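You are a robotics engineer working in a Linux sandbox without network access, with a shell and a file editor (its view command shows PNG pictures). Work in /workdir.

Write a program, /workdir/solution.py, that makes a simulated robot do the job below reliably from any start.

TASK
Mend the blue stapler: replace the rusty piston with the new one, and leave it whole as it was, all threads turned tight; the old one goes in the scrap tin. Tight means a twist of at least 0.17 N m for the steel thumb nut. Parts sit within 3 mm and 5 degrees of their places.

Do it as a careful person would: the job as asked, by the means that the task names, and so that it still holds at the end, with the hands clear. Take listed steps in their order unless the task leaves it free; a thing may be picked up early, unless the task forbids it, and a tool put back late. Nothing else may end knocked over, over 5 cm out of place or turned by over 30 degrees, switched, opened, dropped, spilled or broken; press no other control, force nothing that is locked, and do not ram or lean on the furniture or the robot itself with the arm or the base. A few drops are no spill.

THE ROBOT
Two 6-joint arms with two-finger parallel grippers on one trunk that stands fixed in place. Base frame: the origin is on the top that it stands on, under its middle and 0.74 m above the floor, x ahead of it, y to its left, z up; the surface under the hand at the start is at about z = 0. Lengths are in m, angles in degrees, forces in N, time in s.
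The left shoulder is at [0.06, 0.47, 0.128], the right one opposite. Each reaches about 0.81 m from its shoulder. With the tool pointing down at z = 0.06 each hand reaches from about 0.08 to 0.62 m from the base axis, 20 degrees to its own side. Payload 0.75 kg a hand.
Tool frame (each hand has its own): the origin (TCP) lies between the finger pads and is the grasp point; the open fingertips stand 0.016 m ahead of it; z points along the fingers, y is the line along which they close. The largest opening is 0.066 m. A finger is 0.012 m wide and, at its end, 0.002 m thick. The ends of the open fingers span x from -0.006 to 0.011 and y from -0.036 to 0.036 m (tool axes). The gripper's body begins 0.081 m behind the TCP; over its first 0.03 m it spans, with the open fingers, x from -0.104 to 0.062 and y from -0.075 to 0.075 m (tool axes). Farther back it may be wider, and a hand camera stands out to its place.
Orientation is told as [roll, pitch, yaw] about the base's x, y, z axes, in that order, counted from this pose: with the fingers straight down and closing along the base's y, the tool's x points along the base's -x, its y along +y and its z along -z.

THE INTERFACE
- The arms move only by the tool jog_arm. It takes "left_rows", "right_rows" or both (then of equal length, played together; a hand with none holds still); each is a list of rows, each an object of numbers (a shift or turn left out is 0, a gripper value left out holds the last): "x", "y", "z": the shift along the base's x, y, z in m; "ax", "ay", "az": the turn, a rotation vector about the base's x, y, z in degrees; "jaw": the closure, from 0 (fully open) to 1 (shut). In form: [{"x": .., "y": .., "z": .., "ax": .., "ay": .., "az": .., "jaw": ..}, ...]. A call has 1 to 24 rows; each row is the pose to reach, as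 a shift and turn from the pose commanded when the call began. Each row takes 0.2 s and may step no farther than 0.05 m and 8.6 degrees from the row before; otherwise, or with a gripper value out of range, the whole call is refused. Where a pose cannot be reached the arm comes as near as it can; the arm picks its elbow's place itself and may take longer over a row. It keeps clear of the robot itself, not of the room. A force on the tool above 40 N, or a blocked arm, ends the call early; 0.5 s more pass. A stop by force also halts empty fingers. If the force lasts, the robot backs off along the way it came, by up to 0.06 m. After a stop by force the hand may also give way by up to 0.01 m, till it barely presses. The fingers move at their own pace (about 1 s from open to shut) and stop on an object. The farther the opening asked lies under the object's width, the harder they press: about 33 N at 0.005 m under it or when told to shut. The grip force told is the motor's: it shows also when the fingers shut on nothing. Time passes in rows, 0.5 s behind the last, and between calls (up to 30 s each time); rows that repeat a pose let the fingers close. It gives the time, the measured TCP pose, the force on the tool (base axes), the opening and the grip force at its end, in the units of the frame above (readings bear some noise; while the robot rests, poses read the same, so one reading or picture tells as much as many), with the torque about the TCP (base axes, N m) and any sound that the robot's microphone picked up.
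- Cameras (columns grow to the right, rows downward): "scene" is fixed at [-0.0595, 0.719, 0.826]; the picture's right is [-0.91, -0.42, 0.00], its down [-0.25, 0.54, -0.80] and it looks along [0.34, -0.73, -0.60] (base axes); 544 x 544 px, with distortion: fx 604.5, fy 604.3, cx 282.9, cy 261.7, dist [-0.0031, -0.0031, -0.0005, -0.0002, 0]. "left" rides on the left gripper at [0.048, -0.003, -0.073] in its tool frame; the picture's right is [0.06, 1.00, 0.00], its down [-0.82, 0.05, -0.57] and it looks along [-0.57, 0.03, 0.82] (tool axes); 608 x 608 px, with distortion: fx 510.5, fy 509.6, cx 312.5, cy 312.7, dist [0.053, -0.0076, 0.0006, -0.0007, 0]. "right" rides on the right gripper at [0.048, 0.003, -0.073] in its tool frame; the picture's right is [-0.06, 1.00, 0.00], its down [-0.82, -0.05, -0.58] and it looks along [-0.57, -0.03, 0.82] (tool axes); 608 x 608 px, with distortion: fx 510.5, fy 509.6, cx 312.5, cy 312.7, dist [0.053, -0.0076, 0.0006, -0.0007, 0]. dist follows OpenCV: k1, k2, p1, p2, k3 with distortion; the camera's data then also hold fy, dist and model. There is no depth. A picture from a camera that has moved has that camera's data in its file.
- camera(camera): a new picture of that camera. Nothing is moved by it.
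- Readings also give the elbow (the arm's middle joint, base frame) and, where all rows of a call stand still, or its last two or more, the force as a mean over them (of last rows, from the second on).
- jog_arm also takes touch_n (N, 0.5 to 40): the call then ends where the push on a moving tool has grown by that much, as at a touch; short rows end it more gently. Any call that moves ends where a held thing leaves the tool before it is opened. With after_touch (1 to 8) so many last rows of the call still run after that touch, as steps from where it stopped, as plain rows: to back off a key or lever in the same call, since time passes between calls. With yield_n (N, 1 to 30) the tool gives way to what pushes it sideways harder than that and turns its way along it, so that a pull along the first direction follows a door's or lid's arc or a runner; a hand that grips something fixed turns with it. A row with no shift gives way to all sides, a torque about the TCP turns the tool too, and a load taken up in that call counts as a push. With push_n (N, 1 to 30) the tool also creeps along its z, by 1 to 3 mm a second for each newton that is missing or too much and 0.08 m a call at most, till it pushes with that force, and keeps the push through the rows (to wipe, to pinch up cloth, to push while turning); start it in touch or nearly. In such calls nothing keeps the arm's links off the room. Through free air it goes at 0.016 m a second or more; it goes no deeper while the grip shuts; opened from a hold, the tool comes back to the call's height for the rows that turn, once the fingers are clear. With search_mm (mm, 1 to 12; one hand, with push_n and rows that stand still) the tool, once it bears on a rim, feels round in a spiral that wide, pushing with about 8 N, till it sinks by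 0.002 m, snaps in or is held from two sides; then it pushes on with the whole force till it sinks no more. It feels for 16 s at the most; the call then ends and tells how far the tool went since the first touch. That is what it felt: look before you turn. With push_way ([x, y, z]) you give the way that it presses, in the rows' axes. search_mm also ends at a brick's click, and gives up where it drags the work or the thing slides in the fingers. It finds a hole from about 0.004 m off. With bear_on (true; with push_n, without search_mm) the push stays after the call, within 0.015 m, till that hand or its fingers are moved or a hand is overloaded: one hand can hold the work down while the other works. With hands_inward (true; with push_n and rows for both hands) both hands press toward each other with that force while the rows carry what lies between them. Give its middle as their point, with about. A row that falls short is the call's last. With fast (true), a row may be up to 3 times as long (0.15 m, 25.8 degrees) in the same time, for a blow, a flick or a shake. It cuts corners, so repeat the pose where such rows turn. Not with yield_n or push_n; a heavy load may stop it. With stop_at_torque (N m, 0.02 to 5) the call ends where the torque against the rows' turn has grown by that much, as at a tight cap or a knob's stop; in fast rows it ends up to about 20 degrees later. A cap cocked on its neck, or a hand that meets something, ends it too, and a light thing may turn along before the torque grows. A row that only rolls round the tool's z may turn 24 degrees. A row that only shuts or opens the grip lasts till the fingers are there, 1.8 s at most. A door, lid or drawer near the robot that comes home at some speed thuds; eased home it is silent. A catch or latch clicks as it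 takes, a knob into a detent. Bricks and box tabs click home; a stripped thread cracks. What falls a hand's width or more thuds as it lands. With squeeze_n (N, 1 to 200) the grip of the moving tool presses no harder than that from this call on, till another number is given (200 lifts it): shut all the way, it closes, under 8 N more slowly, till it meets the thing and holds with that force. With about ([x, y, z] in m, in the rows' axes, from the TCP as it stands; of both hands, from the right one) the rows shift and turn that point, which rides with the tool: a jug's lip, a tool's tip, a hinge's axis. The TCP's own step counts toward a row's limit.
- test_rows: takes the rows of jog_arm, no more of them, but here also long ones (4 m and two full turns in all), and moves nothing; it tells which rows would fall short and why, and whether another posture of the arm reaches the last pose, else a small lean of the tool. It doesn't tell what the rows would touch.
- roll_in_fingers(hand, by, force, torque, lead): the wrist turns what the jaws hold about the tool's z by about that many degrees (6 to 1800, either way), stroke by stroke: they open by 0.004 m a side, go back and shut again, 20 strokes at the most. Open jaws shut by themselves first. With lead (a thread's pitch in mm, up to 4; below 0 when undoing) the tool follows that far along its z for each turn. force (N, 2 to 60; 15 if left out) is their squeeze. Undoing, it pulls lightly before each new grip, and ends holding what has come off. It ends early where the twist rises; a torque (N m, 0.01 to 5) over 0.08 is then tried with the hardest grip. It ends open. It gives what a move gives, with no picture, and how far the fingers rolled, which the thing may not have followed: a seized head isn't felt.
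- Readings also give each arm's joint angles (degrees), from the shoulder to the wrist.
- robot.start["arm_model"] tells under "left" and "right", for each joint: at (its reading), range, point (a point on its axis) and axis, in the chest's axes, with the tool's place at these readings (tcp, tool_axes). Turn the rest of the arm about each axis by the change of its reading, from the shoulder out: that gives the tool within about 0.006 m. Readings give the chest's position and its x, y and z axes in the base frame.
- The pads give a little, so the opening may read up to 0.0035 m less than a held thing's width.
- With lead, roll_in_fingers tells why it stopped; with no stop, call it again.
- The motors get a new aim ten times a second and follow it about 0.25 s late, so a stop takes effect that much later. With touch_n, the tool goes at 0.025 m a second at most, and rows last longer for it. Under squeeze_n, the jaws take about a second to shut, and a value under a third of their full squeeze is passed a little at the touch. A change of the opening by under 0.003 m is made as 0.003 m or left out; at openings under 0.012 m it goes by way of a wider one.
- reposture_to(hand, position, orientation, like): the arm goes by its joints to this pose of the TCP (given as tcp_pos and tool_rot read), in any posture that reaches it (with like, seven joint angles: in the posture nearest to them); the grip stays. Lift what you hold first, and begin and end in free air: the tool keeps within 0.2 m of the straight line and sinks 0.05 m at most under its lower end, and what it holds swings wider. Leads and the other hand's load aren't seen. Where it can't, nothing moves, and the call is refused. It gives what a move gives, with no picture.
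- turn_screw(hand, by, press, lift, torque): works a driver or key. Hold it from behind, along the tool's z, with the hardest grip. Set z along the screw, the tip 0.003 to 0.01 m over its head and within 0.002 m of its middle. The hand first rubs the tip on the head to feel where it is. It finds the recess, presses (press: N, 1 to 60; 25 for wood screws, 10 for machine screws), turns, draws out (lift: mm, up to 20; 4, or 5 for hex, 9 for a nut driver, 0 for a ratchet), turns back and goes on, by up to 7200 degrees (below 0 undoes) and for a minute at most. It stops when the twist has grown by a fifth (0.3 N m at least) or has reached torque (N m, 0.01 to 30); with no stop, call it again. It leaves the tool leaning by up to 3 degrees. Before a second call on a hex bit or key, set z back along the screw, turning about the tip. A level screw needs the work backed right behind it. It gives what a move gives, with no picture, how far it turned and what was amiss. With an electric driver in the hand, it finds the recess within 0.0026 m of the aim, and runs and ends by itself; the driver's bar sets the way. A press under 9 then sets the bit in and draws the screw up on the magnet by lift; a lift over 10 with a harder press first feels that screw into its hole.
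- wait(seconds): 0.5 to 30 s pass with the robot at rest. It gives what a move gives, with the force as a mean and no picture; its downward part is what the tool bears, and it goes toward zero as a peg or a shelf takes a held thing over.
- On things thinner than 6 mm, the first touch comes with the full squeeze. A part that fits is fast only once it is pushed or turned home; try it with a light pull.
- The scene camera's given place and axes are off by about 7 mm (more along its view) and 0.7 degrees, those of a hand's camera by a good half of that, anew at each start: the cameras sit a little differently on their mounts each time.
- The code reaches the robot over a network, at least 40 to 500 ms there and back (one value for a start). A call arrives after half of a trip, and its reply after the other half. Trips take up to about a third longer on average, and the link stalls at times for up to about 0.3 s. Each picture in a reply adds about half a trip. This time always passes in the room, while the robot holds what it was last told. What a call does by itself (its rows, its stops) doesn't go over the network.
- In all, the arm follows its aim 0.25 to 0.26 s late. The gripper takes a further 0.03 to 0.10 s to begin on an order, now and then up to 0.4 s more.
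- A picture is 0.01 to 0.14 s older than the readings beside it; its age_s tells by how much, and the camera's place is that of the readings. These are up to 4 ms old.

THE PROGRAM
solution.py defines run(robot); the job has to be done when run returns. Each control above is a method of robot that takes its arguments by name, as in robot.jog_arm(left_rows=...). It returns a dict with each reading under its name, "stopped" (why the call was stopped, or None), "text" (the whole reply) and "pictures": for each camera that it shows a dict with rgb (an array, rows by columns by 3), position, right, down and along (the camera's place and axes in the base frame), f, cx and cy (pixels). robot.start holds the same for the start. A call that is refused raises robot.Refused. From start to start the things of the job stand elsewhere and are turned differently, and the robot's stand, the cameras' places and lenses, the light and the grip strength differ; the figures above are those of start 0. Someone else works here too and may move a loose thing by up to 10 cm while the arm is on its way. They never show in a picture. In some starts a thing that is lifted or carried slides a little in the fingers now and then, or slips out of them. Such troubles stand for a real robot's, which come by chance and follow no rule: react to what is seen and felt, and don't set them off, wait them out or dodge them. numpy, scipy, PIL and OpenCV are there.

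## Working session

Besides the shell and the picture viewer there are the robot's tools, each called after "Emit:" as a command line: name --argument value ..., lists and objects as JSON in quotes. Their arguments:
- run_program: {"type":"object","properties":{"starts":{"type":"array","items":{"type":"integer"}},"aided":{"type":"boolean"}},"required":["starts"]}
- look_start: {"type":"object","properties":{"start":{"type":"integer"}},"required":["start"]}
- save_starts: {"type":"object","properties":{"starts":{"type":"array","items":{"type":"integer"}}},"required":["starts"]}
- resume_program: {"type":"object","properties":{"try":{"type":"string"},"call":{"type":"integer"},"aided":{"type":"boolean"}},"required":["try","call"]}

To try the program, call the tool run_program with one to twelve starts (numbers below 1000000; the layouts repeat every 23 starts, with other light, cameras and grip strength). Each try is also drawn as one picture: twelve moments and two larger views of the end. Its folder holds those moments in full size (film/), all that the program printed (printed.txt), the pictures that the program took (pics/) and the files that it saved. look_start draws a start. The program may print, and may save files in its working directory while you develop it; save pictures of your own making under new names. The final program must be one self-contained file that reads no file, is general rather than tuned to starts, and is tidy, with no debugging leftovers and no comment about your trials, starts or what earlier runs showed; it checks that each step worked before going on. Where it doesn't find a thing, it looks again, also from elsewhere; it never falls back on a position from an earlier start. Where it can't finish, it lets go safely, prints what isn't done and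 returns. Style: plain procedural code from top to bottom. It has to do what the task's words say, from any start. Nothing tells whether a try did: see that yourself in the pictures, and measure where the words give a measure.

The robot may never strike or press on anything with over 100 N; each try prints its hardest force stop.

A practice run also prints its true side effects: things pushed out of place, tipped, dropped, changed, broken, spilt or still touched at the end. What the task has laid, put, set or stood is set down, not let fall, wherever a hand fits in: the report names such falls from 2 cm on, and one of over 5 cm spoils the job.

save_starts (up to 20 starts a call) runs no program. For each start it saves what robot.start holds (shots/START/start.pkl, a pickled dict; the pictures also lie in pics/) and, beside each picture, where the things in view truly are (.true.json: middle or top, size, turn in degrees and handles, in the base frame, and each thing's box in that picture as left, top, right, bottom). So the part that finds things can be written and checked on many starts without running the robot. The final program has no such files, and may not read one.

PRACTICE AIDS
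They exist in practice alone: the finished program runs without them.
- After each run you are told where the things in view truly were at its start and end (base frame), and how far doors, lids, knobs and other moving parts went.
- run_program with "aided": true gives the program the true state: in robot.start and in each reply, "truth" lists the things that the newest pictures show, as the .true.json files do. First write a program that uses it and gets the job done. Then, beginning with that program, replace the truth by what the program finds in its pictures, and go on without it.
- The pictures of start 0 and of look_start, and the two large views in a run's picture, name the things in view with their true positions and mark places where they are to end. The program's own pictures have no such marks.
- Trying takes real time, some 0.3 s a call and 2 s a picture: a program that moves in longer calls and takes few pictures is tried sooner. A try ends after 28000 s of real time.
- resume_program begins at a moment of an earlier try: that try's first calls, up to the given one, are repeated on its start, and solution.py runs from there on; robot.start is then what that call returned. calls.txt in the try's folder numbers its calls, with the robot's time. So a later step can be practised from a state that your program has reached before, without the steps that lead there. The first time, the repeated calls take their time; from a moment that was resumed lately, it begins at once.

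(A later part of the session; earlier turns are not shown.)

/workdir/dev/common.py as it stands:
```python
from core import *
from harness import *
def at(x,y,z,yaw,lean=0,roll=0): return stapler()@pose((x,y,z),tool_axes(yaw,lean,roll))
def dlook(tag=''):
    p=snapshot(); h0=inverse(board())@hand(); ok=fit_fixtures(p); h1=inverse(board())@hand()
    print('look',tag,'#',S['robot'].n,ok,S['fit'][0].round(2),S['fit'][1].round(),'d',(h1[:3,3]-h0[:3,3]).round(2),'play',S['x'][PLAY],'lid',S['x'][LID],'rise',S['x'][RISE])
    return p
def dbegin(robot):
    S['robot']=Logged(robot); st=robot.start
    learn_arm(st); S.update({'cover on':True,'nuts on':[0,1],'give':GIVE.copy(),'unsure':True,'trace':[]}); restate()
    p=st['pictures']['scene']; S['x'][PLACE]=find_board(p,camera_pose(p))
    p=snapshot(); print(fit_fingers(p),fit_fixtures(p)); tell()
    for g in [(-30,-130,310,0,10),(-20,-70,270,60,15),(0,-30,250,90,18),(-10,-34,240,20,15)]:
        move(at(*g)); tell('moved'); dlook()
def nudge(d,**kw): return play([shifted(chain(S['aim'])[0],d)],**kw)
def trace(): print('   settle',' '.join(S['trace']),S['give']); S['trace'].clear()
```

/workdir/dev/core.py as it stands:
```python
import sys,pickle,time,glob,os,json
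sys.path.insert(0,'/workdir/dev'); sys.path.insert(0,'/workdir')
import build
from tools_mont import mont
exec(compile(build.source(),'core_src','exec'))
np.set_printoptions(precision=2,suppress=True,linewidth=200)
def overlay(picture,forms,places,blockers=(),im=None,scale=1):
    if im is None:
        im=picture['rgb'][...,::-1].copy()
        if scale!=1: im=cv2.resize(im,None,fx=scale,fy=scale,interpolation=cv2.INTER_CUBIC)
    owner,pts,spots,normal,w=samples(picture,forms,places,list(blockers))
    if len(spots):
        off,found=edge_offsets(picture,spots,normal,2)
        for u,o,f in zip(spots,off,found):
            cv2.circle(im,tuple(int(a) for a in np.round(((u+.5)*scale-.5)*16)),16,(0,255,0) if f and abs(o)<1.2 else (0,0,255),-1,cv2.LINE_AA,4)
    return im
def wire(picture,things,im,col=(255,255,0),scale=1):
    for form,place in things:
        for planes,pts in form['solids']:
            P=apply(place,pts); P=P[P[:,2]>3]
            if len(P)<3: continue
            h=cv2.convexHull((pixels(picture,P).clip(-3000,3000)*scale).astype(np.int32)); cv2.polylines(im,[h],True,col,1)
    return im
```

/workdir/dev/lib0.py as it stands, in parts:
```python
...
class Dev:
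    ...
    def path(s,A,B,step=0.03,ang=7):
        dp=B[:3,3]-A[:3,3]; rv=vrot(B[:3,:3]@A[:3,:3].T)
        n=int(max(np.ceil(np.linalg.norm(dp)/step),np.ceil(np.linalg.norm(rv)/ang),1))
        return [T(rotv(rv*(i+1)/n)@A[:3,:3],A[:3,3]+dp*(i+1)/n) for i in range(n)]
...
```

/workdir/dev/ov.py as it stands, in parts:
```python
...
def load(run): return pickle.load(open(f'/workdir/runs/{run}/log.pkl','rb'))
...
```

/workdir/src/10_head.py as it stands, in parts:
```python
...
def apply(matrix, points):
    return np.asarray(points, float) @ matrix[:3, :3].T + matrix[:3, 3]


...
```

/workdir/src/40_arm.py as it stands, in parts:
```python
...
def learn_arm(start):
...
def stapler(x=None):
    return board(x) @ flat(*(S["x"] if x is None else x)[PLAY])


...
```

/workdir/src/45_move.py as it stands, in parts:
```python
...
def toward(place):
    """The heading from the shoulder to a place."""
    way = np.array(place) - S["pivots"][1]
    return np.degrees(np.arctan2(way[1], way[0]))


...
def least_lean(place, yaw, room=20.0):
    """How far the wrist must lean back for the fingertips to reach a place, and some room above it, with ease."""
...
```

Emit:
resume_program --try "020_start0" --call 363 --aided true

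```text
start 0: the program ran to its end; ended at 590 s after 109 calls; force stops 0; side effects: as piston is still touched; picture: runs/021_start0/film.png
truly, at the start (base frame, m): new piston middle [0.36, -0.289, 0.062], turned -90.0 degrees; stapler head cover middle [0.32, -0.03, 0.169], turned -90.0 degrees; steel thumb nut middle [0.32, 0.004, 0.188], turned -90.0 degrees; steel thumb nut middle [0.32, -0.064, 0.188], turned -90.0 degrees; scrap tin top [0.225, -0.315, 0.016], turned -90.0 degrees; scrap tin middle [0.225, -0.315, 0.025], turned -90.0 degrees; seat foam middle [0.48, 0.6, 0.032]; clamped air stapler middle [0.32, -0.099, 0.103], turned -90.0 degrees; bare seat pad middle [0.48, 0.6, 0.008], turned -94.0 degrees; service board middle [0.3, -0.08, 0.031], turned -90.0 degrees; pliers middle [0.571, 0.305, 0.008], turned -2.0 degrees
truly, at the end (base frame, m): new piston middle [0.319, -0.032, 0.132], turned -90.0 degrees; head valve middle [0.2, -0.203, 0.022], turned -90.0 degrees; stapler head cover middle [0.2, -0.01, 0.024], turned -90.0 degrees; steel thumb nut middle [0.201, -0.098, 0.019], turned 104.0 degrees; steel thumb nut middle [0.201, -0.149, 0.019], turned 80.0 degrees; rusty piston middle [0.226, -0.303, 0.034], turned 54.0 degrees; scrap tin top [0.225, -0.315, 0.016], turned -90.0 degrees; clamped air stapler middle [0.319, -0.101, 0.103], turned -90.0 degrees; service board middle [0.3, -0.08, 0.031], turned -90.0 degrees; stapler leaflet middle [0.581, -0.11, 0.133], turned -95.0 degrees; tape measure middle [0.524, 0.194, 0.033], turned -96.0 degrees; scrap tin middle [0.225, -0.315, 0.025], turned -90.0 degrees; seat foam middle [0.48, 0.6, 0.032]; bare seat pad middle [0.48, 0.6, 0.008], turned -94.0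 degrees; pliers middle [0.571, 0.305, 0.008], turned -2.0 degrees
05  0.13] play [-1.34 -0.3   0.35] lid [-0.01  0.26  0.06] rise [6.07 5.76]
   held [-0.05  0.01  0.09  0.04  0.02  0.  ] [0.84] [63.36]
    T new piston [0.32, -0.031, 0.177] -90.0 0 [0.031, 0.031, 0.084]
   settle 1.1/0.0/0.3 1.1/2.3/0.3 1.4/-0.8/0.1 0.1/1.0/0.3 [-0.02 -1.46 -0.4   0.02  0.06  0.03]
settled #447 t548.3 foot [  2.54   0.06 134.47] tilt [-0.07 -0.12] yaw -0.3 F [-0.4, 0.2, -0.7] lead [-0.   -1.45 -0.3   0.1   0.06 -0.02]
down #448 t549.4 foot [  1.36  -0.22 121.39] tilt [0.31 0.31] yaw 0.1 F [5.3, 9.8, 1.8] lead [-0.06 -2.57 -0.52 -0.09  0.07 -0.08]
look  # 450 True [0.97 0.94] [ 59. 177.] d [ 0.11  0.05 -0.13] play [-1.34 -0.3   0.35] lid [-0.01  0.26  0.06] rise [6.07 5.76]
   held [ 0.09  0.01 -0.26 -0.55 -0.11 -0.  ] [0.82] [63.48]
    T new piston [0.32, -0.03, 0.163] -90.0 1 [0.031, 0.031, 0.084]
after #450 t550.5 foot [  0.67  -0.22 121.51] tilt [0.85 0.18] yaw 0.1 F [5.0, 7.8, 2.7] lead [-0.06 -2.52 -0.61 -0.09  0.11 -0.09]
---- offset 1.2 -1.2
136 #451 t551.9 foot [  1.07  -2.16 137.51] tilt [0.06 0.04] yaw 0.2 F [-3.8, -5.3, -4.1] lead [ 0.15 -1.   -0.47 -0.12 -0.13  0.38]
look  # 453 True [0.97 0.96] [ 62. 163.] d [-0.2  -0.15  0.22] play [-1.34 -0.3   0.35] lid [-0.01  0.26  0.06] rise [6.07 5.76]
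   held [-0.03 -0.02  0.09 -0.05 -0.03 -0.  ] [0.84] [63.43]
    T new piston [0.319, -0.032, 0.179] -90.0 0 [0.031, 0.031, 0.084]
   settle 1.1/-2.2/0.2 0.4/-1.2/0.2 0.5/1.3/0.2 0.7/-1.3/0.0 1.1/-0.0/0.3 0.5/0.2/0.1 1.3/-2.5/0.1 0.4/2.1/0.2 1.6/2.1/0.6 0.4/-0.5/0.2 0.9/0.5/0.4 2.8/-9.0/0.9 0.3/-4.2/0.2 0.8/0.5/0.6 [-0.06 -1.9   0.15 -0.06 -0.47  0.02]
settled #467 t567.6 foot [  1.1    0.05 138.9 ] tilt [0.3 0.1] yaw 0.2 F [-3.4, -4.2, -3.5] lead [-0.03 -1.93  0.55 -0.12 -0.6  -0.06]
down #468 t568.8 foot [  0.67  -0.59 123.36] tilt [0.19 0.  ] yaw -0.2 F [4.5, 8.1, 2.9] lead [-0.03 -2.99  0.36 -0.3  -0.5  -0.1 ]
   ! 469 jog_arm 588.2 ['the right tool went since the first touch: [-0.001, -0.0013, -0.0007]']
searched #469 t588.2 foot [ 1.87  1.31 90.15] tilt [-1.34 -2.25] yaw -0.4 F [-0.4, -0.7, 9.2] lead [0. 0. 0. 0. 0. 0.]
look  # 472 True [0.84 0.92] [ 37. 188.] d [-0.29  1.25 -0.26] play [-1.34 -0.31  0.35] lid [-0.01  0.26  0.06] rise [6.07 5.76]
   held [-1.17 -0.04  0.06 -0.49 -0.92 -0.02] [0.58] [62.03]
    T new piston [0.319, -0.032, 0.132] -90.0 1 [0.031, 0.031, 0.084]
after #472 t590.1 foot [ 1.19  4.92 89.79] tilt [-0.88 -3.09] yaw -0.3 F [-0.8, -0.9, 7.2] lead [ 0.   -0.04  0.06 -0.   -0.02  0.  ]
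CHECKPOINT tested 472
```

```bash
cd /workdir; grep -v '^look' runs/021_start0/printed.txt | cut -c1-200 | head -90
```

```text
   held [ 0.12 -0.22 -0.57  0.05  0.22 -0.02] [0.83] [65.06]
    T new piston [0.319, -0.028, 0.209] -90.0 4 [0.031, 0.031, 0.084]
start #365 t467.6 foot [  0.14   4.4  167.47] tilt [ 0.14 -3.48] yaw 0.3 F [-3.7, -3.2, -2.8] lead [-0.19 -0.4  -0.85  0.04  0.27 -0.08]
150 #366 t469.4 foot [  1.15   0.67 148.  ] tilt [-0.13  0.1 ] yaw 0.3 F [-1.0, -3.1, -1.0] lead [ 0.04 -0.35 -0.37  0.11  0.33  0.26]
---- offset 0 0
136 #367 t470.4 foot [ -0.38   1.03 127.54] tilt [0.44 0.53] yaw -0.1 F [4.9, 8.1, 1.8] lead [-0.12 -2.67 -0.61 -0.01  0.34 -0.21]
   held [ 0.07  0.   -0.16 -0.04  0.3   0.  ] [0.84] [65.27]
    T new piston [0.319, -0.029, 0.169] -90.0 1 [0.031, 0.031, 0.084]
   settle 0.8/7.8/0.8 0.7/7.6/0.8 0.7/3.6/0.6 0.1/-0.4/0.3 [-0.05 -1.55 -0.53 -0.02  0.08 -0.12]
settled #372 t475.0 foot [  0.11   0.08 135.91] tilt [ 0.  -0.2] yaw 0.3 F [3.7, 6.4, 1.5] lead [ 0.11 -2.45 -0.85 -0.19  0.14  0.06]
down #373 t476.6 foot [  0.1    0.09 123.94] tilt [-0.01 -0.1 ] yaw 0.2 F [5.3, 8.3, 2.5] lead [ 0.01 -2.31 -0.77 -0.11  0.37  0.24]
   held [-0.02 -0.01  0.06 -0.08  0.02  0.  ] [0.84] [65.24]
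    T new piston [0.319, -0.03, 0.165] -90.0 0 [0.031, 0.031, 0.084]
after #375 t477.7 foot [  0.09  -0.21 123.92] tilt [ 0.04 -0.07] yaw 0.2 F [4.1, 8.7, 1.1] lead [ 0.01 -2.28 -0.78 -0.11  0.35  0.24]
---- offset 1.5 0
136 #376 t479.1 foot [  0.44  -0.47 137.79] tilt [-0.05 -0.08] yaw 0.2 F [-4.2, -5.8, -4.5] lead [-0.16 -0.25 -1.1  -0.04  0.24  0.08]
   held [-0.    0.    0.    0.01  0.    0.  ] [0.84] [65.24]
    T new piston [0.319, -0.03, 0.18] -90.0 0 [0.031, 0.031, 0.084]
   settle 1.0/-2.6/0.3 1.2/-2.3/0.5 1.5/-0.4/0.3 0.5/-0.1/0.0 0.4/0.0/0.2 0.3/0.1/0.2 0.3/0.0/0.2 0.5/0.2/0.2 0.4/0.2/0.0 0.3/-2.6/0.3 1.1/0.7/0.3 1.3/0.4/0.4 1.0/-3.0/0.3 1.8/3.6/0.6 [-0.04 -1.37 -0.
settled #392 t494.6 foot [  1.71   0.49 132.2 ] tilt [-0.04  0.21] yaw 0.1 F [1.1, 2.1, -1.3] lead [-0.06 -2.4  -0.78 -0.01  0.03  0.1 ]
down #393 t496.0 foot [  1.4    1.21 125.51] tilt [0.07 0.02] yaw 0.0 F [3.3, 6.9, 2.3] lead [-0.13 -2.8   0.75 -0.08 -0.55 -0.  ]
   held [ 0.08  0.01 -0.21 -0.26  0.14  0.01] [0.85] [65.43]
    T new piston [0.32, -0.029, 0.167] -90.0 0 [0.031, 0.031, 0.084]
after #395 t497.1 foot [  0.97   0.64 125.68] tilt [0.28 0.13] yaw 0.0 F [3.5, 7.8, 1.4] lead [-0.12 -2.77  0.7  -0.08 -0.53  0.01]
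---- offset 0 1.5
136 #396 t498.5 foot [ -0.01   1.97 136.36] tilt [0.09 0.02] yaw 0.1 F [-3.3, -7.5, -3.8] lead [ 0.07 -0.75 -0.14 -0.2  -0.13  0.23]
   held [-0.02 -0.01  0.03 -0.04  0.02  0.  ] [0.85] [65.42]
    T new piston [0.319, -0.028, 0.178] -90.0 0 [0.031, 0.031, 0.084]
   settle 0.8/-1.0/0.2 1.4/-3.7/0.4 0.6/2.1/0.9 0.8/2.4/0.8 1.3/-1.4/0.3 0.3/-1.5/0.5 0.4/-1.7/0.5 1.1/0.6/0.5 0.7/-1.7/0.5 0.4/1.4/0.6 0.4/1.2/0.6 0.3/0.9/0.6 0.6/-0.8/0.4 0.8/3.1/0.4 [-0.   -2.16 -0
settled #412 t514.1 foot [ -0.43   1.17 134.79] tilt [0.23 0.32] yaw -0.0 F [2.2, 3.9, 0.8] lead [-0.01 -3.14  0.15  0.11 -0.14 -0.09]
down #413 t515.6 foot [  0.05   1.29 130.04] tilt [-0.25 -0.4 ] yaw 0.0 F [4.4, 6.3, 5.1] lead [ 0.01 -2.66  0.26  0.04 -0.41 -0.08]
wiggle 1.5 #414 t518.0 foot [ -0.74   0.36 128.84] tilt [-0.25 -0.3 ] yaw 0.0 F [-1.0, -0.3, -3.0] lead [-0.04 -2.29 -0.62  0.1   0.02 -0.12]
   held [-0.03  0.02  0.06  0.11  0.15 -0.  ] [0.85] [65.43]
    T new piston [0.318, -0.03, 0.171] -90.0 0 [0.031, 0.031, 0.084]
after #416 t519.1 foot [ -0.78   0.31 129.42] tilt [-0.36 -0.16] yaw 0.0 F [-0.1, 0.4, -2.3] lead [-0.04 -2.33 -0.45  0.09 -0.11 -0.12]
---- offset -1.5 -1.5
136 #417 t520.4 foot [ -2.82  -1.67 136.9 ] tilt [-0.16 -0.05] yaw -0.0 F [-1.2, -3.1, -2.0] lead [-0.26 -0.77 -1.14  0.24  0.36 -0.29]
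   held [ 0.05 -0.01 -0.1   0.06 -0.02 -0.  ] [0.84] [65.48]
    T new piston [0.316, -0.032, 0.178] -90.0 0 [0.031, 0.031, 0.084]
   settle 1.3/-1.3/0.2 1.4/0.5/0.2 1.1/0.3/0.3 0.8/0.0/0.4 0.8/0.5/0.3 2.5/0.5/0.8 1.1/0.9/0.5 1.5/-2.2/0.3 0.3/-2.9/0.6 0.9/-3.1/0.4 0.7/-2.2/0.3 0.8/0.8/0.3 0.2/0.8/0.1 [-0.04 -1.26 -0.39 -0.02  0.0
settled #431 t534.0 foot [ -1.3   -1.52 134.67] tilt [ 0.01 -0.04] yaw 0.0 F [-0.2, -0.6, -1.5] lead [ 0.05 -1.27 -0.76 -0.05  0.26 -0.12]
down #432 t535.2 foot [ -1.14  -1.84 120.19] tilt [0.28 0.47] yaw 0.1 F [4.2, 8.3, 2.7] lead [ 0.03 -2.75 -0.1  -0.03 -0.11  0.14]
   held [-0.04 -0.01  0.07  0.13 -0.15 -0.01] [0.8] [65.39]
    T new piston [0.318, -0.031, 0.162] -90.0 0 [0.031, 0.031, 0.084]
after #434 t536.3 foot [ -0.93  -1.54 120.25] tilt [0.14 0.3 ] yaw 0.1 F [5.0, 7.9, 1.7] lead [ 0.03 -2.73 -0.12 -0.03 -0.12  0.15]
---- offset 0 -2.5
136 #435 t537.7 foot [ -1.22  -2.88 135.03] tilt [-0.05  0.09] yaw 0.1 F [-4.7, -7.2, -3.5] lead [-0.26  0.04 -1.5   0.08  0.6  -0.03]
   held [-0.09  0.01  0.15  0.02 -0.14  0.  ] [0.82] [65.23]
    T new piston [0.318, -0.033, 0.176] -90.0 0 [0.031, 0.031, 0.084]
   settle 0.9/0.6/0.1 0.2/0.0/0.2 [-0.03 -1.36 -0.34 -0.03  0.01  0.04]
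settled #438 t540.1 foot [  0.22  -2.61 135.5 ] tilt [-0.06 -0.12] yaw 0.1 F [-1.6, -2.3, -3.1] lead [-0.13 -1.38 -0.46  0.   -0.17  0.15]
down #439 t541.3 foot [  0.08  -2.77 120.62] tilt [0.22 0.29] yaw 0.0 F [4.6, 8.8, 2.8] lead [ 0.03 -2.54 -0.49 -0.07  0.18  0.17]
   held [ 0.01  0.   -0.1   0.03 -0.93  0.  ] [0.78] [63.41]
    T new piston [0.319, -0.032, 0.163] -90.0 1 [0.031, 0.031, 0.084]
after #441 t542.4 foot [  0.11  -1.41 120.89] tilt [ 0.12 -0.72] yaw 0.1 F [5.6, 8.5, 2.3] lead [ 0.03 -2.36 -0.78 -0.05  0.43  0.18]
---- offset 2.5 0
136 #442 t543.8 foot [  1.51  -0.82 135.33] tilt [ 0.31 -0.12] yaw 0.1 F [-4.9, -7.5, -4.3] lead [ 0.16  0.07 -1.62 -0.47  0.61  0.21]
   held [-0.05  0.01  0.09  0.04  0.02  0.  ] [0.84] [63.36]
    T new piston [0.32, -0.031, 0.177] -90.0 0 [0.031, 0.031, 0.084]
   settle 1.1/0.0/0.3 1.1/2.3/0.3 1.4/-0.8/0.1 0.1/1.0/0.3 [-0.02 -1.46 -0.4   0.02  0.06  0.03]
settled #447 t548.3 foot [  2.54   0.06 134.47] tilt [-0.07 -0.12] yaw -0.3 F [-0.4, 0.2, -0.7] lead [-0.   -1.45 -0.3   0.1   0.06 -0.02]
down #448 t549.4 foot [  1.36  -0.22 121.39] tilt [0.31 0.31] yaw 0.1 F [5.3, 9.8, 1.8] lead [-0.06 -2.57 -0.52 -0.09  0.07 -0.08]
   held [ 0.09  0.01 -0.26 -0.55 -0.11 -0.  ] [0.82] [63.48]
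    T new piston [0.32, -0.03, 0.163] -90.0 1 [0.031, 0.031, 0.084]
after #450 t550.5 foot [  0.67  -0.22 121.51] tilt [0.85 0.18] yaw 0.1 F [5.0, 7.8, 2.7] lead [-0.06 -2.52 -0.61 -0.09  0.11 -0.09]
---- offset 1.2 -1.2
136 #451 t551.9 foot [  1.07  -2.16 137.51] tilt [0.06 0.04] yaw 0.2 F [-3.8, -5.3, -4.1] lead [ 0.15 -1.   -0.47 -0.12 -0.13  0.38]
   held [-0.03 -0.02  0.09 -0.05 -0.03 -0.  ] [0.84] [63.43]
    T new piston [0.319, -0.032, 0.179] -90.0 0 [0.031, 0.031, 0.084]
   settle 1.1/-2.2/0.2 0.4/-1.2/0.2 0.5/1.3/0.2 0.7/-1.3/0.0 1.1/-0.0/0.3 0.5/0.2/0.1 1.3/-2.5/0.1 0.4/2.1/0.2 1.6/2.1/0.6 0.4/-0.5/0.2 0.9/0.5/0.4 2.8/-9.0/0.9 0.3/-4.2/0.2 0.8/0.5/0.6 [-0.06 -1.9   
settled #467 t567.6 foot [  1.1    0.05 138.9 ] tilt [0.3 0.1] yaw 0.2 F [-3.4, -4.2, -3.5] lead [-0.03 -1.93  0.55 -0.12 -0.6  -0.06]
down #468 t568.8 foot [  0.67  -0.59 123.36] tilt [0.19 0.  ] yaw -0.2 F [4.5, 8.1, 2.9] lead [-0.03 -2.99  0.36 -0.3  -0.5  -0.1 ]
   ! 469 jog_arm 588.2 ['the right tool went since the first touch: [-0.001, -0.0013, -0.0007]']
searched #469 t588.2 foot [ 1.87  1.31 90.15] tilt [-1.34 -2.25] yaw -0.4 F [-0.4, -0.7, 9.2] lead [0. 0. 0. 0. 0. 0.]
   held [-1.17 -0.04  0.06 -0.49 -0.92 -0.02] [0.58] [62.03]
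    T new piston [0.319, -0.032, 0.132] -90.0 1 [0.031, 0.031, 0.084]
after #472 t590.1 foot [ 1.19  4.92 89.79] tilt [-0.88 -3.09] yaw -0.3 F [-0.8, -0.9, 7.2] lead [ 0.   -0.04  0.06 -0.   -0.02  0.  ]
CHECKPOINT tested 472
```

```bash
cd /workdir; cat runs/016_start13/solution.py; cut -c1-230 runs/016_start13/printed.txt | head -70; grep lean runs/017_start0/printed.txt runs/019_start0/printed.txt
```

```text
import sys; sys.path.insert(0,'/workdir/dev')
from common import *
def run(robot):
    try:
        restore(robot,'015_start13','s7')
        jaws(34); S['spread'][PLAY,PLAY]+=np.diag([1,1,.3]); look(); print(S['x'][PLAY]); truths('nut')
        lean=10.5
        for k in range(9):
            c=apply(stapler(),(0,34,185.5)); yaw=toward(c)
            roll(-165-S['aim'][5]); tell('back')
            g=tipped(c+(0,0,nutz(0)-188),tool_axes(yaw,lean)); q=readings_for(g)[0]; q[5]=S['q'][5]; g=hand(q=q)
            settle(g,1.2,1.5); trace()
            a=S['q']+S['give']; a[1]+=0.6; play([chain(a)[0]],0,squeeze_n=15); tell('shut')
            r=roll(330,-0.9,stop_at_torque=0.15); tell('turned')
            p=snapshot(); truths('nut'); checkpoint('s%d'%k)
            if r['stopped'] and 'torque' in r['stopped']:
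                jaws(0,squeeze_n=200); tell('hard')
                for i in range(14):
                    roll(3); tell('tight')
                    if i%3==0: snapshot(); truths('nut')
                break
            jaws(34)
    finally:
        dump()
look  # 147 True [1.   1.   0.89 0.33 0.  ] [74. 43. 66. 61.  0.] d [ 0.93 -0.01 -0.4 ]
[-0.33 -0.78  0.33]
    T steel thumb nut [0.369, 0.003, 0.194] -175.0 0 [0.025, 0.025, 0.014]
    T steel thumb nut [0.369, -0.064, 0.188] -90.0 0 [0.025, 0.025, 0.014]
back #148 t163 p [ -1.7  31.5 217.1] tilt [ 7.9 12.2] yaw -136.0 w 34.4 g 0.1 F [4.2, 6.7, 2.3] M [-0.15, 0.01, -0.02] lead [ 0.02 -2.    0.19 -0.01 -0.27  0.36] q [  57.8   34.6   42.1   -2.2   87.8 -165.4]
   settle 1.4/-9.7/4.3 1.0/-1.8/2.2 1.2/2.0/1.6 0.7/4.1/1.1 0.7/3.7/0.9 1.0/2.5/0.9 0.9/0.2/0.9 [-0.01 -1.42 -0.58  0.12  0.1   0.05]
shut #155 t170 p [ -2.3  31.8 207.5] tilt [5.7 9.5] yaw -135.7 w 24.8 g 11.0 F [-0.5, -1.7, -0.1] M [-0.06, 0.0, -0.02] lead [ 0.04 -0.9  -0.42  0.01 -0.05 -0.01] q [  57.7   38.7   36.1   -1.8   93.3 -165.5]
turned #156 t174 p [ -1.3  32.4 206.2] tilt [5.9 9.7] yaw -104.4 w 24.0 g 12.9 F [3.2, 3.3, 2.7] M [0.01, 0.01, 0.0] lead [ 0.09 -0.95 -0.44  0.01  0.26  0.81] q [ 57.7  38.7  36.5  -1.8  92.8 163.7]
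    T steel thumb nut [0.369, 0.004, 0.193] -137.0 0 [0.025, 0.025, 0.014]
    T steel thumb nut [0.369, -0.064, 0.188] -90.0 0 [0.025, 0.025, 0.014]
CHECKPOINT s0 158
back #160 t180 p [ -2.8  32.1 206. ] tilt [5.6 9.5] yaw -136.9 w 34.0 g 0.1 F [1.1, 1.7, 0.8] M [-0.09, 0.07, -0.01] lead [ 0.03 -0.97 -0.46 -0.06 -0.   -0.73] q [  57.7   38.7   36.6   -1.7   93.  -164.3]
   settle 1.4/0.7/0.8 0.7/-1.6/0.8 0.7/-2.3/0.6 0.7/-2.2/0.6 0.2/1.2/0.1 [-0.02 -1.36 -0.36  0.07 -0.01 -0.01]
shut #165 t185 p [ -2.4  31.9 205.5] tilt [5.7 8.6] yaw -136.6 w 24.4 g 12.2 F [-3.1, -4.1, -0.5] M [0.08, -0.05, 0.03] lead [-0.12 -0.84 -0.19  0.17 -0.12  0.01] q [  57.8   39.7   34.7   -2.3   94.5 -164.4]
turned #166 t189 p [ -1.6  32.7 203.4] tilt [5.7 8.8] yaw -105.3 w 24.4 g 11.9 F [2.9, 6.3, 2.7] M [-0.09, 0.03, 0.03] lead [-0.06 -1.   -0.16  0.06  0.13  0.91] q [ 57.8  39.7  35.1  -2.1  94.  164.7]
    T steel thumb nut [0.369, 0.004, 0.192] -110.0 0 [0.025, 0.025, 0.014]
    T steel thumb nut [0.369, -0.064, 0.188] -90.0 0 [0.025, 0.025, 0.014]
CHECKPOINT s1 168
back #170 t195 p [ -1.9  31.6 202.2] tilt [5.5 8.4] yaw -136.8 w 34.4 g 0.0 F [-2.5, -3.5, -2.9] M [0.07, -0.08, 0.0] lead [-0.03 -1.02 -0.32  0.09 -0.1  -0.67] q [  57.8   39.8   35.2   -2.2   94.2 -164.3]
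   settle 0.2/3.5/0.3 0.3/0.6/0.3 [-0.   -1.22 -0.47  0.06  0.09  0.07]
shut #172 t198 p [ -2.3  32.1 204.6] tilt [5.7 8.8] yaw -136.5 w 24.0 g 12.6 F [-3.1, -3.3, -0.4] M [0.02, -0.07, -0.03] lead [-0.1  -0.78 -0.27  0.03 -0.05  0.07] q [  57.8   39.5   35.4   -2.1   94.  -164.6]
turned #173 t202 p [ -1.3  33.3 202.1] tilt [5.6 8.9] yaw -105.3 w 24.0 g 12.9 F [4.2, 5.5, 9.0] M [-0.12, 0.07, 0.02] lead [-0.04 -1.19  0.14 -0.09  0.01  0.77] q [ 57.8  39.8  35.3  -2.   93.7 164.7]
    T steel thumb nut [0.369, 0.004, 0.191] -75.0 0 [0.025, 0.025, 0.014]
    T steel thumb nut [0.369, -0.064, 0.188] -90.0 0 [0.025, 0.025, 0.014]
CHECKPOINT s2 175
back #177 t208 p [ -1.6  32.1 202.2] tilt [5.5 8.7] yaw -136.4 w 34.0 g 0.1 F [1.7, 1.8, 3.1] M [-0.08, 0.03, -0.04] lead [-0.01 -1.08  0.   -0.06 -0.21 -0.24] q [  57.7   39.7   35.5   -2.    93.9 -164.8]
   settle 0.7/2.5/0.2 0.7/-0.4/0.2 [ 0.02 -1.42 -0.35  0.02  0.04  0.09]
shut #179 t210 p [ -1.8  32.4 205.4] tilt [5.7 8.8] yaw -136.2 w 24.4 g 11.5 F [-6.3, -8.5, 0.1] M [0.11, -0.04, 0.0] lead [-0.1  -0.99  0.05  0.12 -0.21  0.08] q [  57.8   39.8   34.5   -2.2   94.5 -164.8]
turned #180 t214 p [ -1.4  32.7 204.2] tilt [5.7 8.8] yaw -105.1 w 24.0 g 13.2 F [0.6, 2.9, 3.7] M [-0.06, 0.07, 0.09] lead [-0.06 -1.13  0.22  0.03 -0.22  0.78] q [ 57.8  39.9  34.7  -2.1  94.2 164.5]
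    T steel thumb nut [0.369, 0.004, 0.19] -48.0 0 [0.025, 0.025, 0.014]
    T steel thumb nut [0.369, -0.064, 0.188] -90.0 0 [0.025, 0.025, 0.014]
CHECKPOINT s3 182
back #184 t220 p [ -1.2  32.5 202.9] tilt [5.6 8.8] yaw -136.9 w 34.4 g 0.1 F [-1.9, -2.2, -0.4] M [0.06, -0.09, 0.03] lead [-0.02 -1.07 -0.13  0.   -0.01 -0.72] q [  57.7   39.8   35.1   -2.1   94.  -164.3]
   settle 1.3/0.8/0.1 0.3/-0.1/0.3 [ 0.03 -1.47 -0.31  0.    0.    0.15]
shut #186 t222 p [ -2.6  31.6 205. ] tilt [5.5 8.4] yaw -136.5 w 24.4 g 13.0 F [-5.6, -9.9, 0.6] M [0.13, -0.05, 0.04] lead [-0.11 -1.    0.16  0.11 -0.37  0.13] q [  57.8   40.    34.2   -2.3   95.  -164.5]
turned #187 t226 p [ -1.4  32.5 201.2] tilt [5.5 8.6] yaw -105.4 w 24.0 g 12.1 F [4.4, 5.5, 4.7] M [-0.09, 0.02, 0.01] lead [ 0.01 -1.11 -0.22 -0.1   0.22  0.9 ] q [ 57.7  40.   35.   -2.   94.1 164.8]
    T steel thumb nut [0.369, 0.004, 0.189] -28.0 0 [0.025, 0.025, 0.014]
    T steel thumb nut [0.369, -0.064, 0.188] -90.0 0 [0.025, 0.025, 0.014]
CHECKPOINT s4 189
back #191 t231 p [ -1.4  30.7 199.8] tilt [5.5 8. ] yaw -136.8 w 34.0 g 0.0 F [-1.5, -3.4, -1.3] M [0.04, -0.04, -0.01] lead [ 0.   -1.   -0.66  0.24  0.09 -0.64] q [  57.7   39.9   35.5   -2.4   94.3 -164.4]
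   settle 1.0/3.0/0.7 0.4/2.9/0.4 0.5/0.3/0.0 [ 0.04 -1.39 -0.45 -0.01  0.13  0.14]
shut #194 t234 p [ -3.5  30.6 203. ] tilt [5.7 8.5] yaw -136.7 w 24.0 g 12.0 F [-4.7, -6.6, -0.4] M [0.12, -0.08, 0.01] lead [-0.11 -0.57 -0.71  0.07  0.05  0.09] q [  57.9   38.9   36.7   -2.3   93.5 -164.3]
turned #195 t238 p [ -2.   32.2 200.8] tilt [5.7 8.8] yaw -105.5 w 24.0 g 12.7 F [0.4, 2.2, -0.2] M [0.03, -0.06, -0.01] lead [-0.02 -0.99 -0.24 -0.08  0.25  0.84] q [ 57.8  39.2  36.6  -2.2  93.  165. ]
    T steel thumb nut [0.368, 0.003, 0.189] -1.0 0 [0.025, 0.025, 0.014]
    T steel thumb nut [0.369, -0.065, 0.188] -90.0 0 [0.025, 0.025, 0.014]
CHECKPOINT s5 197
back #199 t244 p [ -2.3  31.5 198.7] tilt [5.7 8.4] yaw -136.6 w 34.0 g 0.2 F [-2.1, -1.4, -1.6] M [0.04, 0.0, 0.02] lead [-0.08 -0.86 -0.84  0.14  0.45 -0.6 ] q [  57.9   39.1   37.2   -2.4   92.8 -164.4]
   settle 0.4/3.9/0.2 0.5/3.7/0.3 0.6/0.2/0.2 [ 0.04 -1.56 -0.51 -0.02  0.09  0.14]
shut #202 t247 p [ -2.9  31.8 200.7] tilt [5.8 8.7] yaw -136.8 w 24.4 g 12.9 F [-0.8, -2.1, -1.7] M [0.14, -0.14, -0.03] lead [-0.1  -0.99 -0.81  0.09  0.39  0.09] q [  57.9   38.9   37.2   -2.3   92.8 -164.2]
   ! 203 jog_arm 250.8 ['stopped in row 12 (right hand): the torque grew by the amount asked; the commanded pose is now the measured one']
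turned #203 t251 p [ -4.9  32.4 201.8] tilt [5.4 8.7] yaw -7.5 w 24.8 g 13.9 F [0.8, 2.1, 4.7] M [-0.06, 0.09, -0.09] lead [0. 0. 0. 0. 0. 0.] q [58.  39.1 36.6 -2.  93.4 66.5]
    T steel thumb nut [0.368, 0.003, 0.188] 165.0 0 [0.025, 0.025, 0.014]
    T steel thumb nut [0.369, -0.065, 0.188] -90.0 0 [0.025, 0.025, 0.014]
CHECKPOINT s6 205
hard #206 t253 p [ -5.1  32.4 201.9] tilt [5.4 8.8] yaw -7.0 w 24.4 g 31.7 F [-0.8, 0.8, 1.9] M [-0.24, 0.08, -0.13] lead [ 0.04  0.02 -0.04 -0.1   0.04  0.52] q [58.  39.  36.6 -1.9 93.4 66. ]
tight #207 t254 p [ -5.1  32.4 202. ] tilt [5.6 8.7] yaw -8.2 w 24.4 g 31.6 F [-1.0, -0.2, -0.6] M [-0.27, 0.03, 0.27] lead [-0.04  0.09 -0.16  0.1   0.13  2.28] q [58.  39.  36.8 -2.1 93.3 67.3]
    T steel thumb nut [0.368, 0.003, 0.188] 164.0 0 [0.025, 0.025, 0.014]
    T steel thumb nut [0.369, -0.065, 0.188] -90.0 0 [0.025, 0.025, 0.014]
tight #210 t256 p [ -5.1  32.6 201.9] tilt [5.7 8.7] yaw -11.0 w 24.4 g 32.5 F [1.0, 4.6, 8.8] M [-0.41, 0.0, 0.29] lead [-0.1   0.14 -0.27  0.26  0.27  2.42] q [58.1 38.9 36.9 -2.2 93.2 70.1]
tight #211 t256 p [ -5.5  32.8 201.8] tilt [5.8 8.7] yaw -14.1 w 24.4 g 32.0 F [-5.0, -4.6, -2.2] M [-0.14, -0.12, 0.3] lead [-0.17  0.17 -0.34  0.31  0.31  2.24] q [58.2 38.9 36.9 -2.3 93.1 73.3]
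tight #212 t257 p [ -6.   33.  201.7] tilt [5.7 8.7] yaw -17.6 w 24.0 g 31.2 F [-2.0, -1.3, -0.6] M [-0.23, 0.04, 0.1] lead [-0.2   0.2  -0.43  0.24  0.35  1.65] q [58.2 38.9 37.  -2.2 93.1 76.9]
    T steel thumb nut [0.368, 0.003, 0.188] 160.0 0 [0.025, 0.025, 0.014]
    T steel thumb nut [0.369, -0.065, 0.188] -90.0 0 [0.025, 0.025, 0.014]
tight #215 t259 p [ -6.7  33.9 201.7] tilt [5.9 8.7] yaw -20.7 w 24.0 g 30.0 F [-2.0, 0.8, 0.1] M [-0.26, 0.11, 0.11] lead [-0.37  0.17 -0.36  0.43  0.41  1.38] q [58.4 38.9 37.  -2.4 93.  80.2]
tight #216 t260 p [ -7.1  34.3 201.8] tilt [5.7 8.6] yaw -23.2 w 23.6 g 29.8 F [-2.5, -0.7, -0.4] M [-0.28, 0.04, 0.17] lead [-0.39 -0.17  0.28  0.33 -0.08  1.8 ] q [58.4 39.2 36.3 -2.3 93.5 82.7]
tight #217 t261 p [ -7.5  34.8 201.8] tilt [5.9 8.5] yaw -26.1 w 23.6 g 29.3 F [0.0, 3.1, 0.0] M [-0.26, 0.07, 0.19] lead [-0.55 -0.18  0.29  0.6  -0.04  1.76] q [58.5 39.2 36.3 -2.6 93.5 85.8]
    T steel thumb nut [0.368, 0.003, 0.188] 160.0 0 [0.025, 0.025, 0.014]
    T steel thumb nut [0.369, -0.065, 0.188] -90.0 0 [0.025, 0.025, 0.014]
tight #220 t263 p [ -8.3  35.8 201.8] tilt [5.8 8.7] yaw -29.7 w 22.4 g 25.8 F [-1.2, 3.6, 1.0] M [-0.23, 0.11, 0.02] lead [-0.61 -0.19  0.31  0.4   0.07  0.99] q [58.6 39.3 36.3 -2.4 93.4 89.6]
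tight #221 t264 p [ -9.3  36.5 202. ] tilt [5.8 8.8] yaw -32.2 w 21.6 g 29.7 F [0.5, 8.4, 7.7] M [-0.26, 0.15, 0.08] lead [-0.74 -0.08  0.13  0.42  0.24  1.32] q [58.7 39.2 36.5 -2.4 93.2 92.2]
runs/017_start0/printed.txt:lean 0.0
runs/017_start0/printed.txt:lean 4.000000000000028
runs/019_start0/printed.txt:lean 0.0
```

```bash
cd /workdir; cat > tmp/t_lean.py <<'EOF'
import sys; sys.path.insert(0,'/workdir/dev')
from common import *
for s in range(23):
    st=pickle.load(open(f'shots/{s}/start.pkl','rb')); learn_arm(st)
    T=json.load(open(f'shots/{s}/pics/000_scene.true.json'))
    T=T if isinstance(T,list) else list(T.values())[0]
    c=[o for o in T if 'cover' in o['name']][0]['centre']
    S['x'][PLACE]=[c[0]*1000,c[1]*1000,0]
    out=[]
    for y,z,room in ((34.1,186,20),(34.1,186,10),(-34.1,186,20),(0,165,40),(0,159.5,28),(0,160,72)):
        p=apply(stapler(),(0,y,z)); out.append(least_lean(p,toward(p) if y else 90,room))
    print(s,c,S['pivots'][1],out)
EOF
python3 tmp/t_lean.py
```

```text
Traceback (most recent call last):
  File "/workdir/tmp/t_lean.py", line 7, in <module>
    c=[o for o in T if 'cover' in o['name']][0]['centre']
                  ^
TypeError: 'float' object is not iterable
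```

```bash
cd /workdir; python3 - <<'EOF'
import json
T=json.load(open('shots/0/pics/000_scene.true.json')); print(type(T), list(T)[:5] if isinstance(T,dict) else T[0])
EOF
sed -i "s/T=T if isinstance.*/T=[v for v in T.values() if isinstance(v,list) and v and isinstance(v[0],dict)][0]/" tmp/t_lean.py; python3 tmp/t_lean.py
```

```text
<class 'dict'> ['time_s', 'things']
0 [0.32, -0.03, 0.169] [  60.01 -469.91  128.  ] [np.float64(5.0), np.float64(3.5), np.float64(0.0), np.float64(0.0), np.float64(0.0), np.float64(1.5)]
1 [0.32, -0.03, 0.169] [  60.01 -470.11  128.  ] [np.float64(5.0), np.float64(3.5), np.float64(0.0), np.float64(0.0), np.float64(0.0), np.float64(1.5)]
2 [0.32, -0.03, 0.169] [  60.01 -470.11  128.  ] [np.float64(5.0), np.float64(3.5), np.float64(0.0), np.float64(0.0), np.float64(0.0), np.float64(1.5)]
3 [0.32, -0.03, 0.169] [  60.01 -470.01  128.  ] [np.float64(5.0), np.float64(3.5), np.float64(0.0), np.float64(0.0), np.float64(0.0), np.float64(1.5)]
4 [0.32, -0.03, 0.169] [  60.01 -470.11  128.  ] [np.float64(5.0), np.float64(3.5), np.float64(0.0), np.float64(0.0), np.float64(0.0), np.float64(1.5)]
5 [0.32, -0.03, 0.169] [  60. -470.  128.] [np.float64(5.0), np.float64(3.5), np.float64(0.0), np.float64(0.0), np.float64(0.0), np.float64(1.5)]
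6 [0.32, -0.03, 0.169] [  59.71 -469.91  128.  ] [np.float64(5.0), np.float64(3.5), np.float64(0.0), np.float64(0.0), np.float64(0.0), np.float64(1.5)]
7 [0.32, -0.03, 0.169] [  60.1 -470.1  128. ] [np.float64(5.0), np.float64(3.5), np.float64(0.0), np.float64(0.0), np.float64(0.0), np.float64(1.5)]
8 [0.32, -0.03, 0.169] [  59.81 -470.01  127.8 ] [np.float64(5.0), np.float64(3.5), np.float64(0.0), np.float64(0.0), np.float64(0.0), np.float64(1.5)]
9 [0.32, -0.03, 0.169] [  59.91 -469.81  128.1 ] [np.float64(5.0), np.float64(3.5), np.float64(0.0), np.float64(0.0), np.float64(0.0), np.float64(1.5)]
10 [0.32, -0.03, 0.169] [  59.81 -469.81  128.  ] [np.float64(5.0), np.float64(3.5), np.float64(0.0), np.float64(0.0), np.float64(0.0), np.float64(1.5)]
11 [0.32, -0.03, 0.169] [  60.11 -470.01  127.8 ] [np.float64(5.0), np.float64(3.5), np.float64(0.0), np.float64(0.0), np.float64(0.0), np.float64(1.5)]
12 [0.32, -0.03, 0.169] [  60.01 -470.01  127.7 ] [np.float64(5.0), np.float64(3.5), np.float64(0.0), np.float64(0.0), np.float64(0.0), np.float64(1.5)]
13 [0.37, -0.03, 0.169] [  60.1 -470.   128. ] [np.float64(11.5), np.float64(10.0), np.float64(0.0), np.float64(5.0), np.float64(2.0), np.float64(10.0)]
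14 [0.32, -0.03, 0.169] [  59.91 -470.01  127.8 ] [np.float64(5.0), np.float64(3.5), np.float64(0.0), np.float64(0.0), np.float64(0.0), np.float64(1.5)]
15 [0.32, -0.03, 0.169] [  59.9 -470.   127.9] [np.float64(5.0), np.float64(3.5), np.float64(0.0), np.float64(0.0), np.float64(0.0), np.float64(1.5)]
16 [0.32, -0.03, 0.169] [  59.81 -470.01  128.  ] [np.float64(5.0), np.float64(3.5), np.float64(0.0), np.float64(0.0), np.float64(0.0), np.float64(1.5)]
17 [0.37, -0.03, 0.169] [  60.1 -470.1  128.1] [np.float64(11.5), np.float64(10.0), np.float64(0.0), np.float64(5.0), np.float64(2.0), np.float64(10.0)]
18 [0.32, -0.03, 0.169] [  59.91 -469.71  127.9 ] [np.float64(5.0), np.float64(3.5), np.float64(0.0), np.float64(0.0), np.float64(0.0), np.float64(1.5)]
19 [0.32, -0.03, 0.169] [  59.9 -470.   128.1] [np.float64(5.0), np.float64(3.5), np.float64(0.0), np.float64(0.0), np.float64(0.0), np.float64(1.5)]
20 [0.32, -0.03, 0.169] [  59.81 -469.91  128.  ] [np.float64(5.0), np.float64(3.5), np.float64(0.0), np.float64(0.0), np.float64(0.0), np.float64(1.5)]
21 [0.32, -0.03, 0.169] [  60.01 -470.11  128.  ] [np.float64(5.0), np.float64(3.5), np.float64(0.0), np.float64(0.0), np.float64(0.0), np.float64(1.5)]
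22 [0.32, -0.03, 0.169] [  59.91 -470.11  128.  ] [np.float64(5.0), np.float64(3.5), np.float64(0.0), np.float64(0.0), np.float64(0.0), np.float64(1.5)]
```

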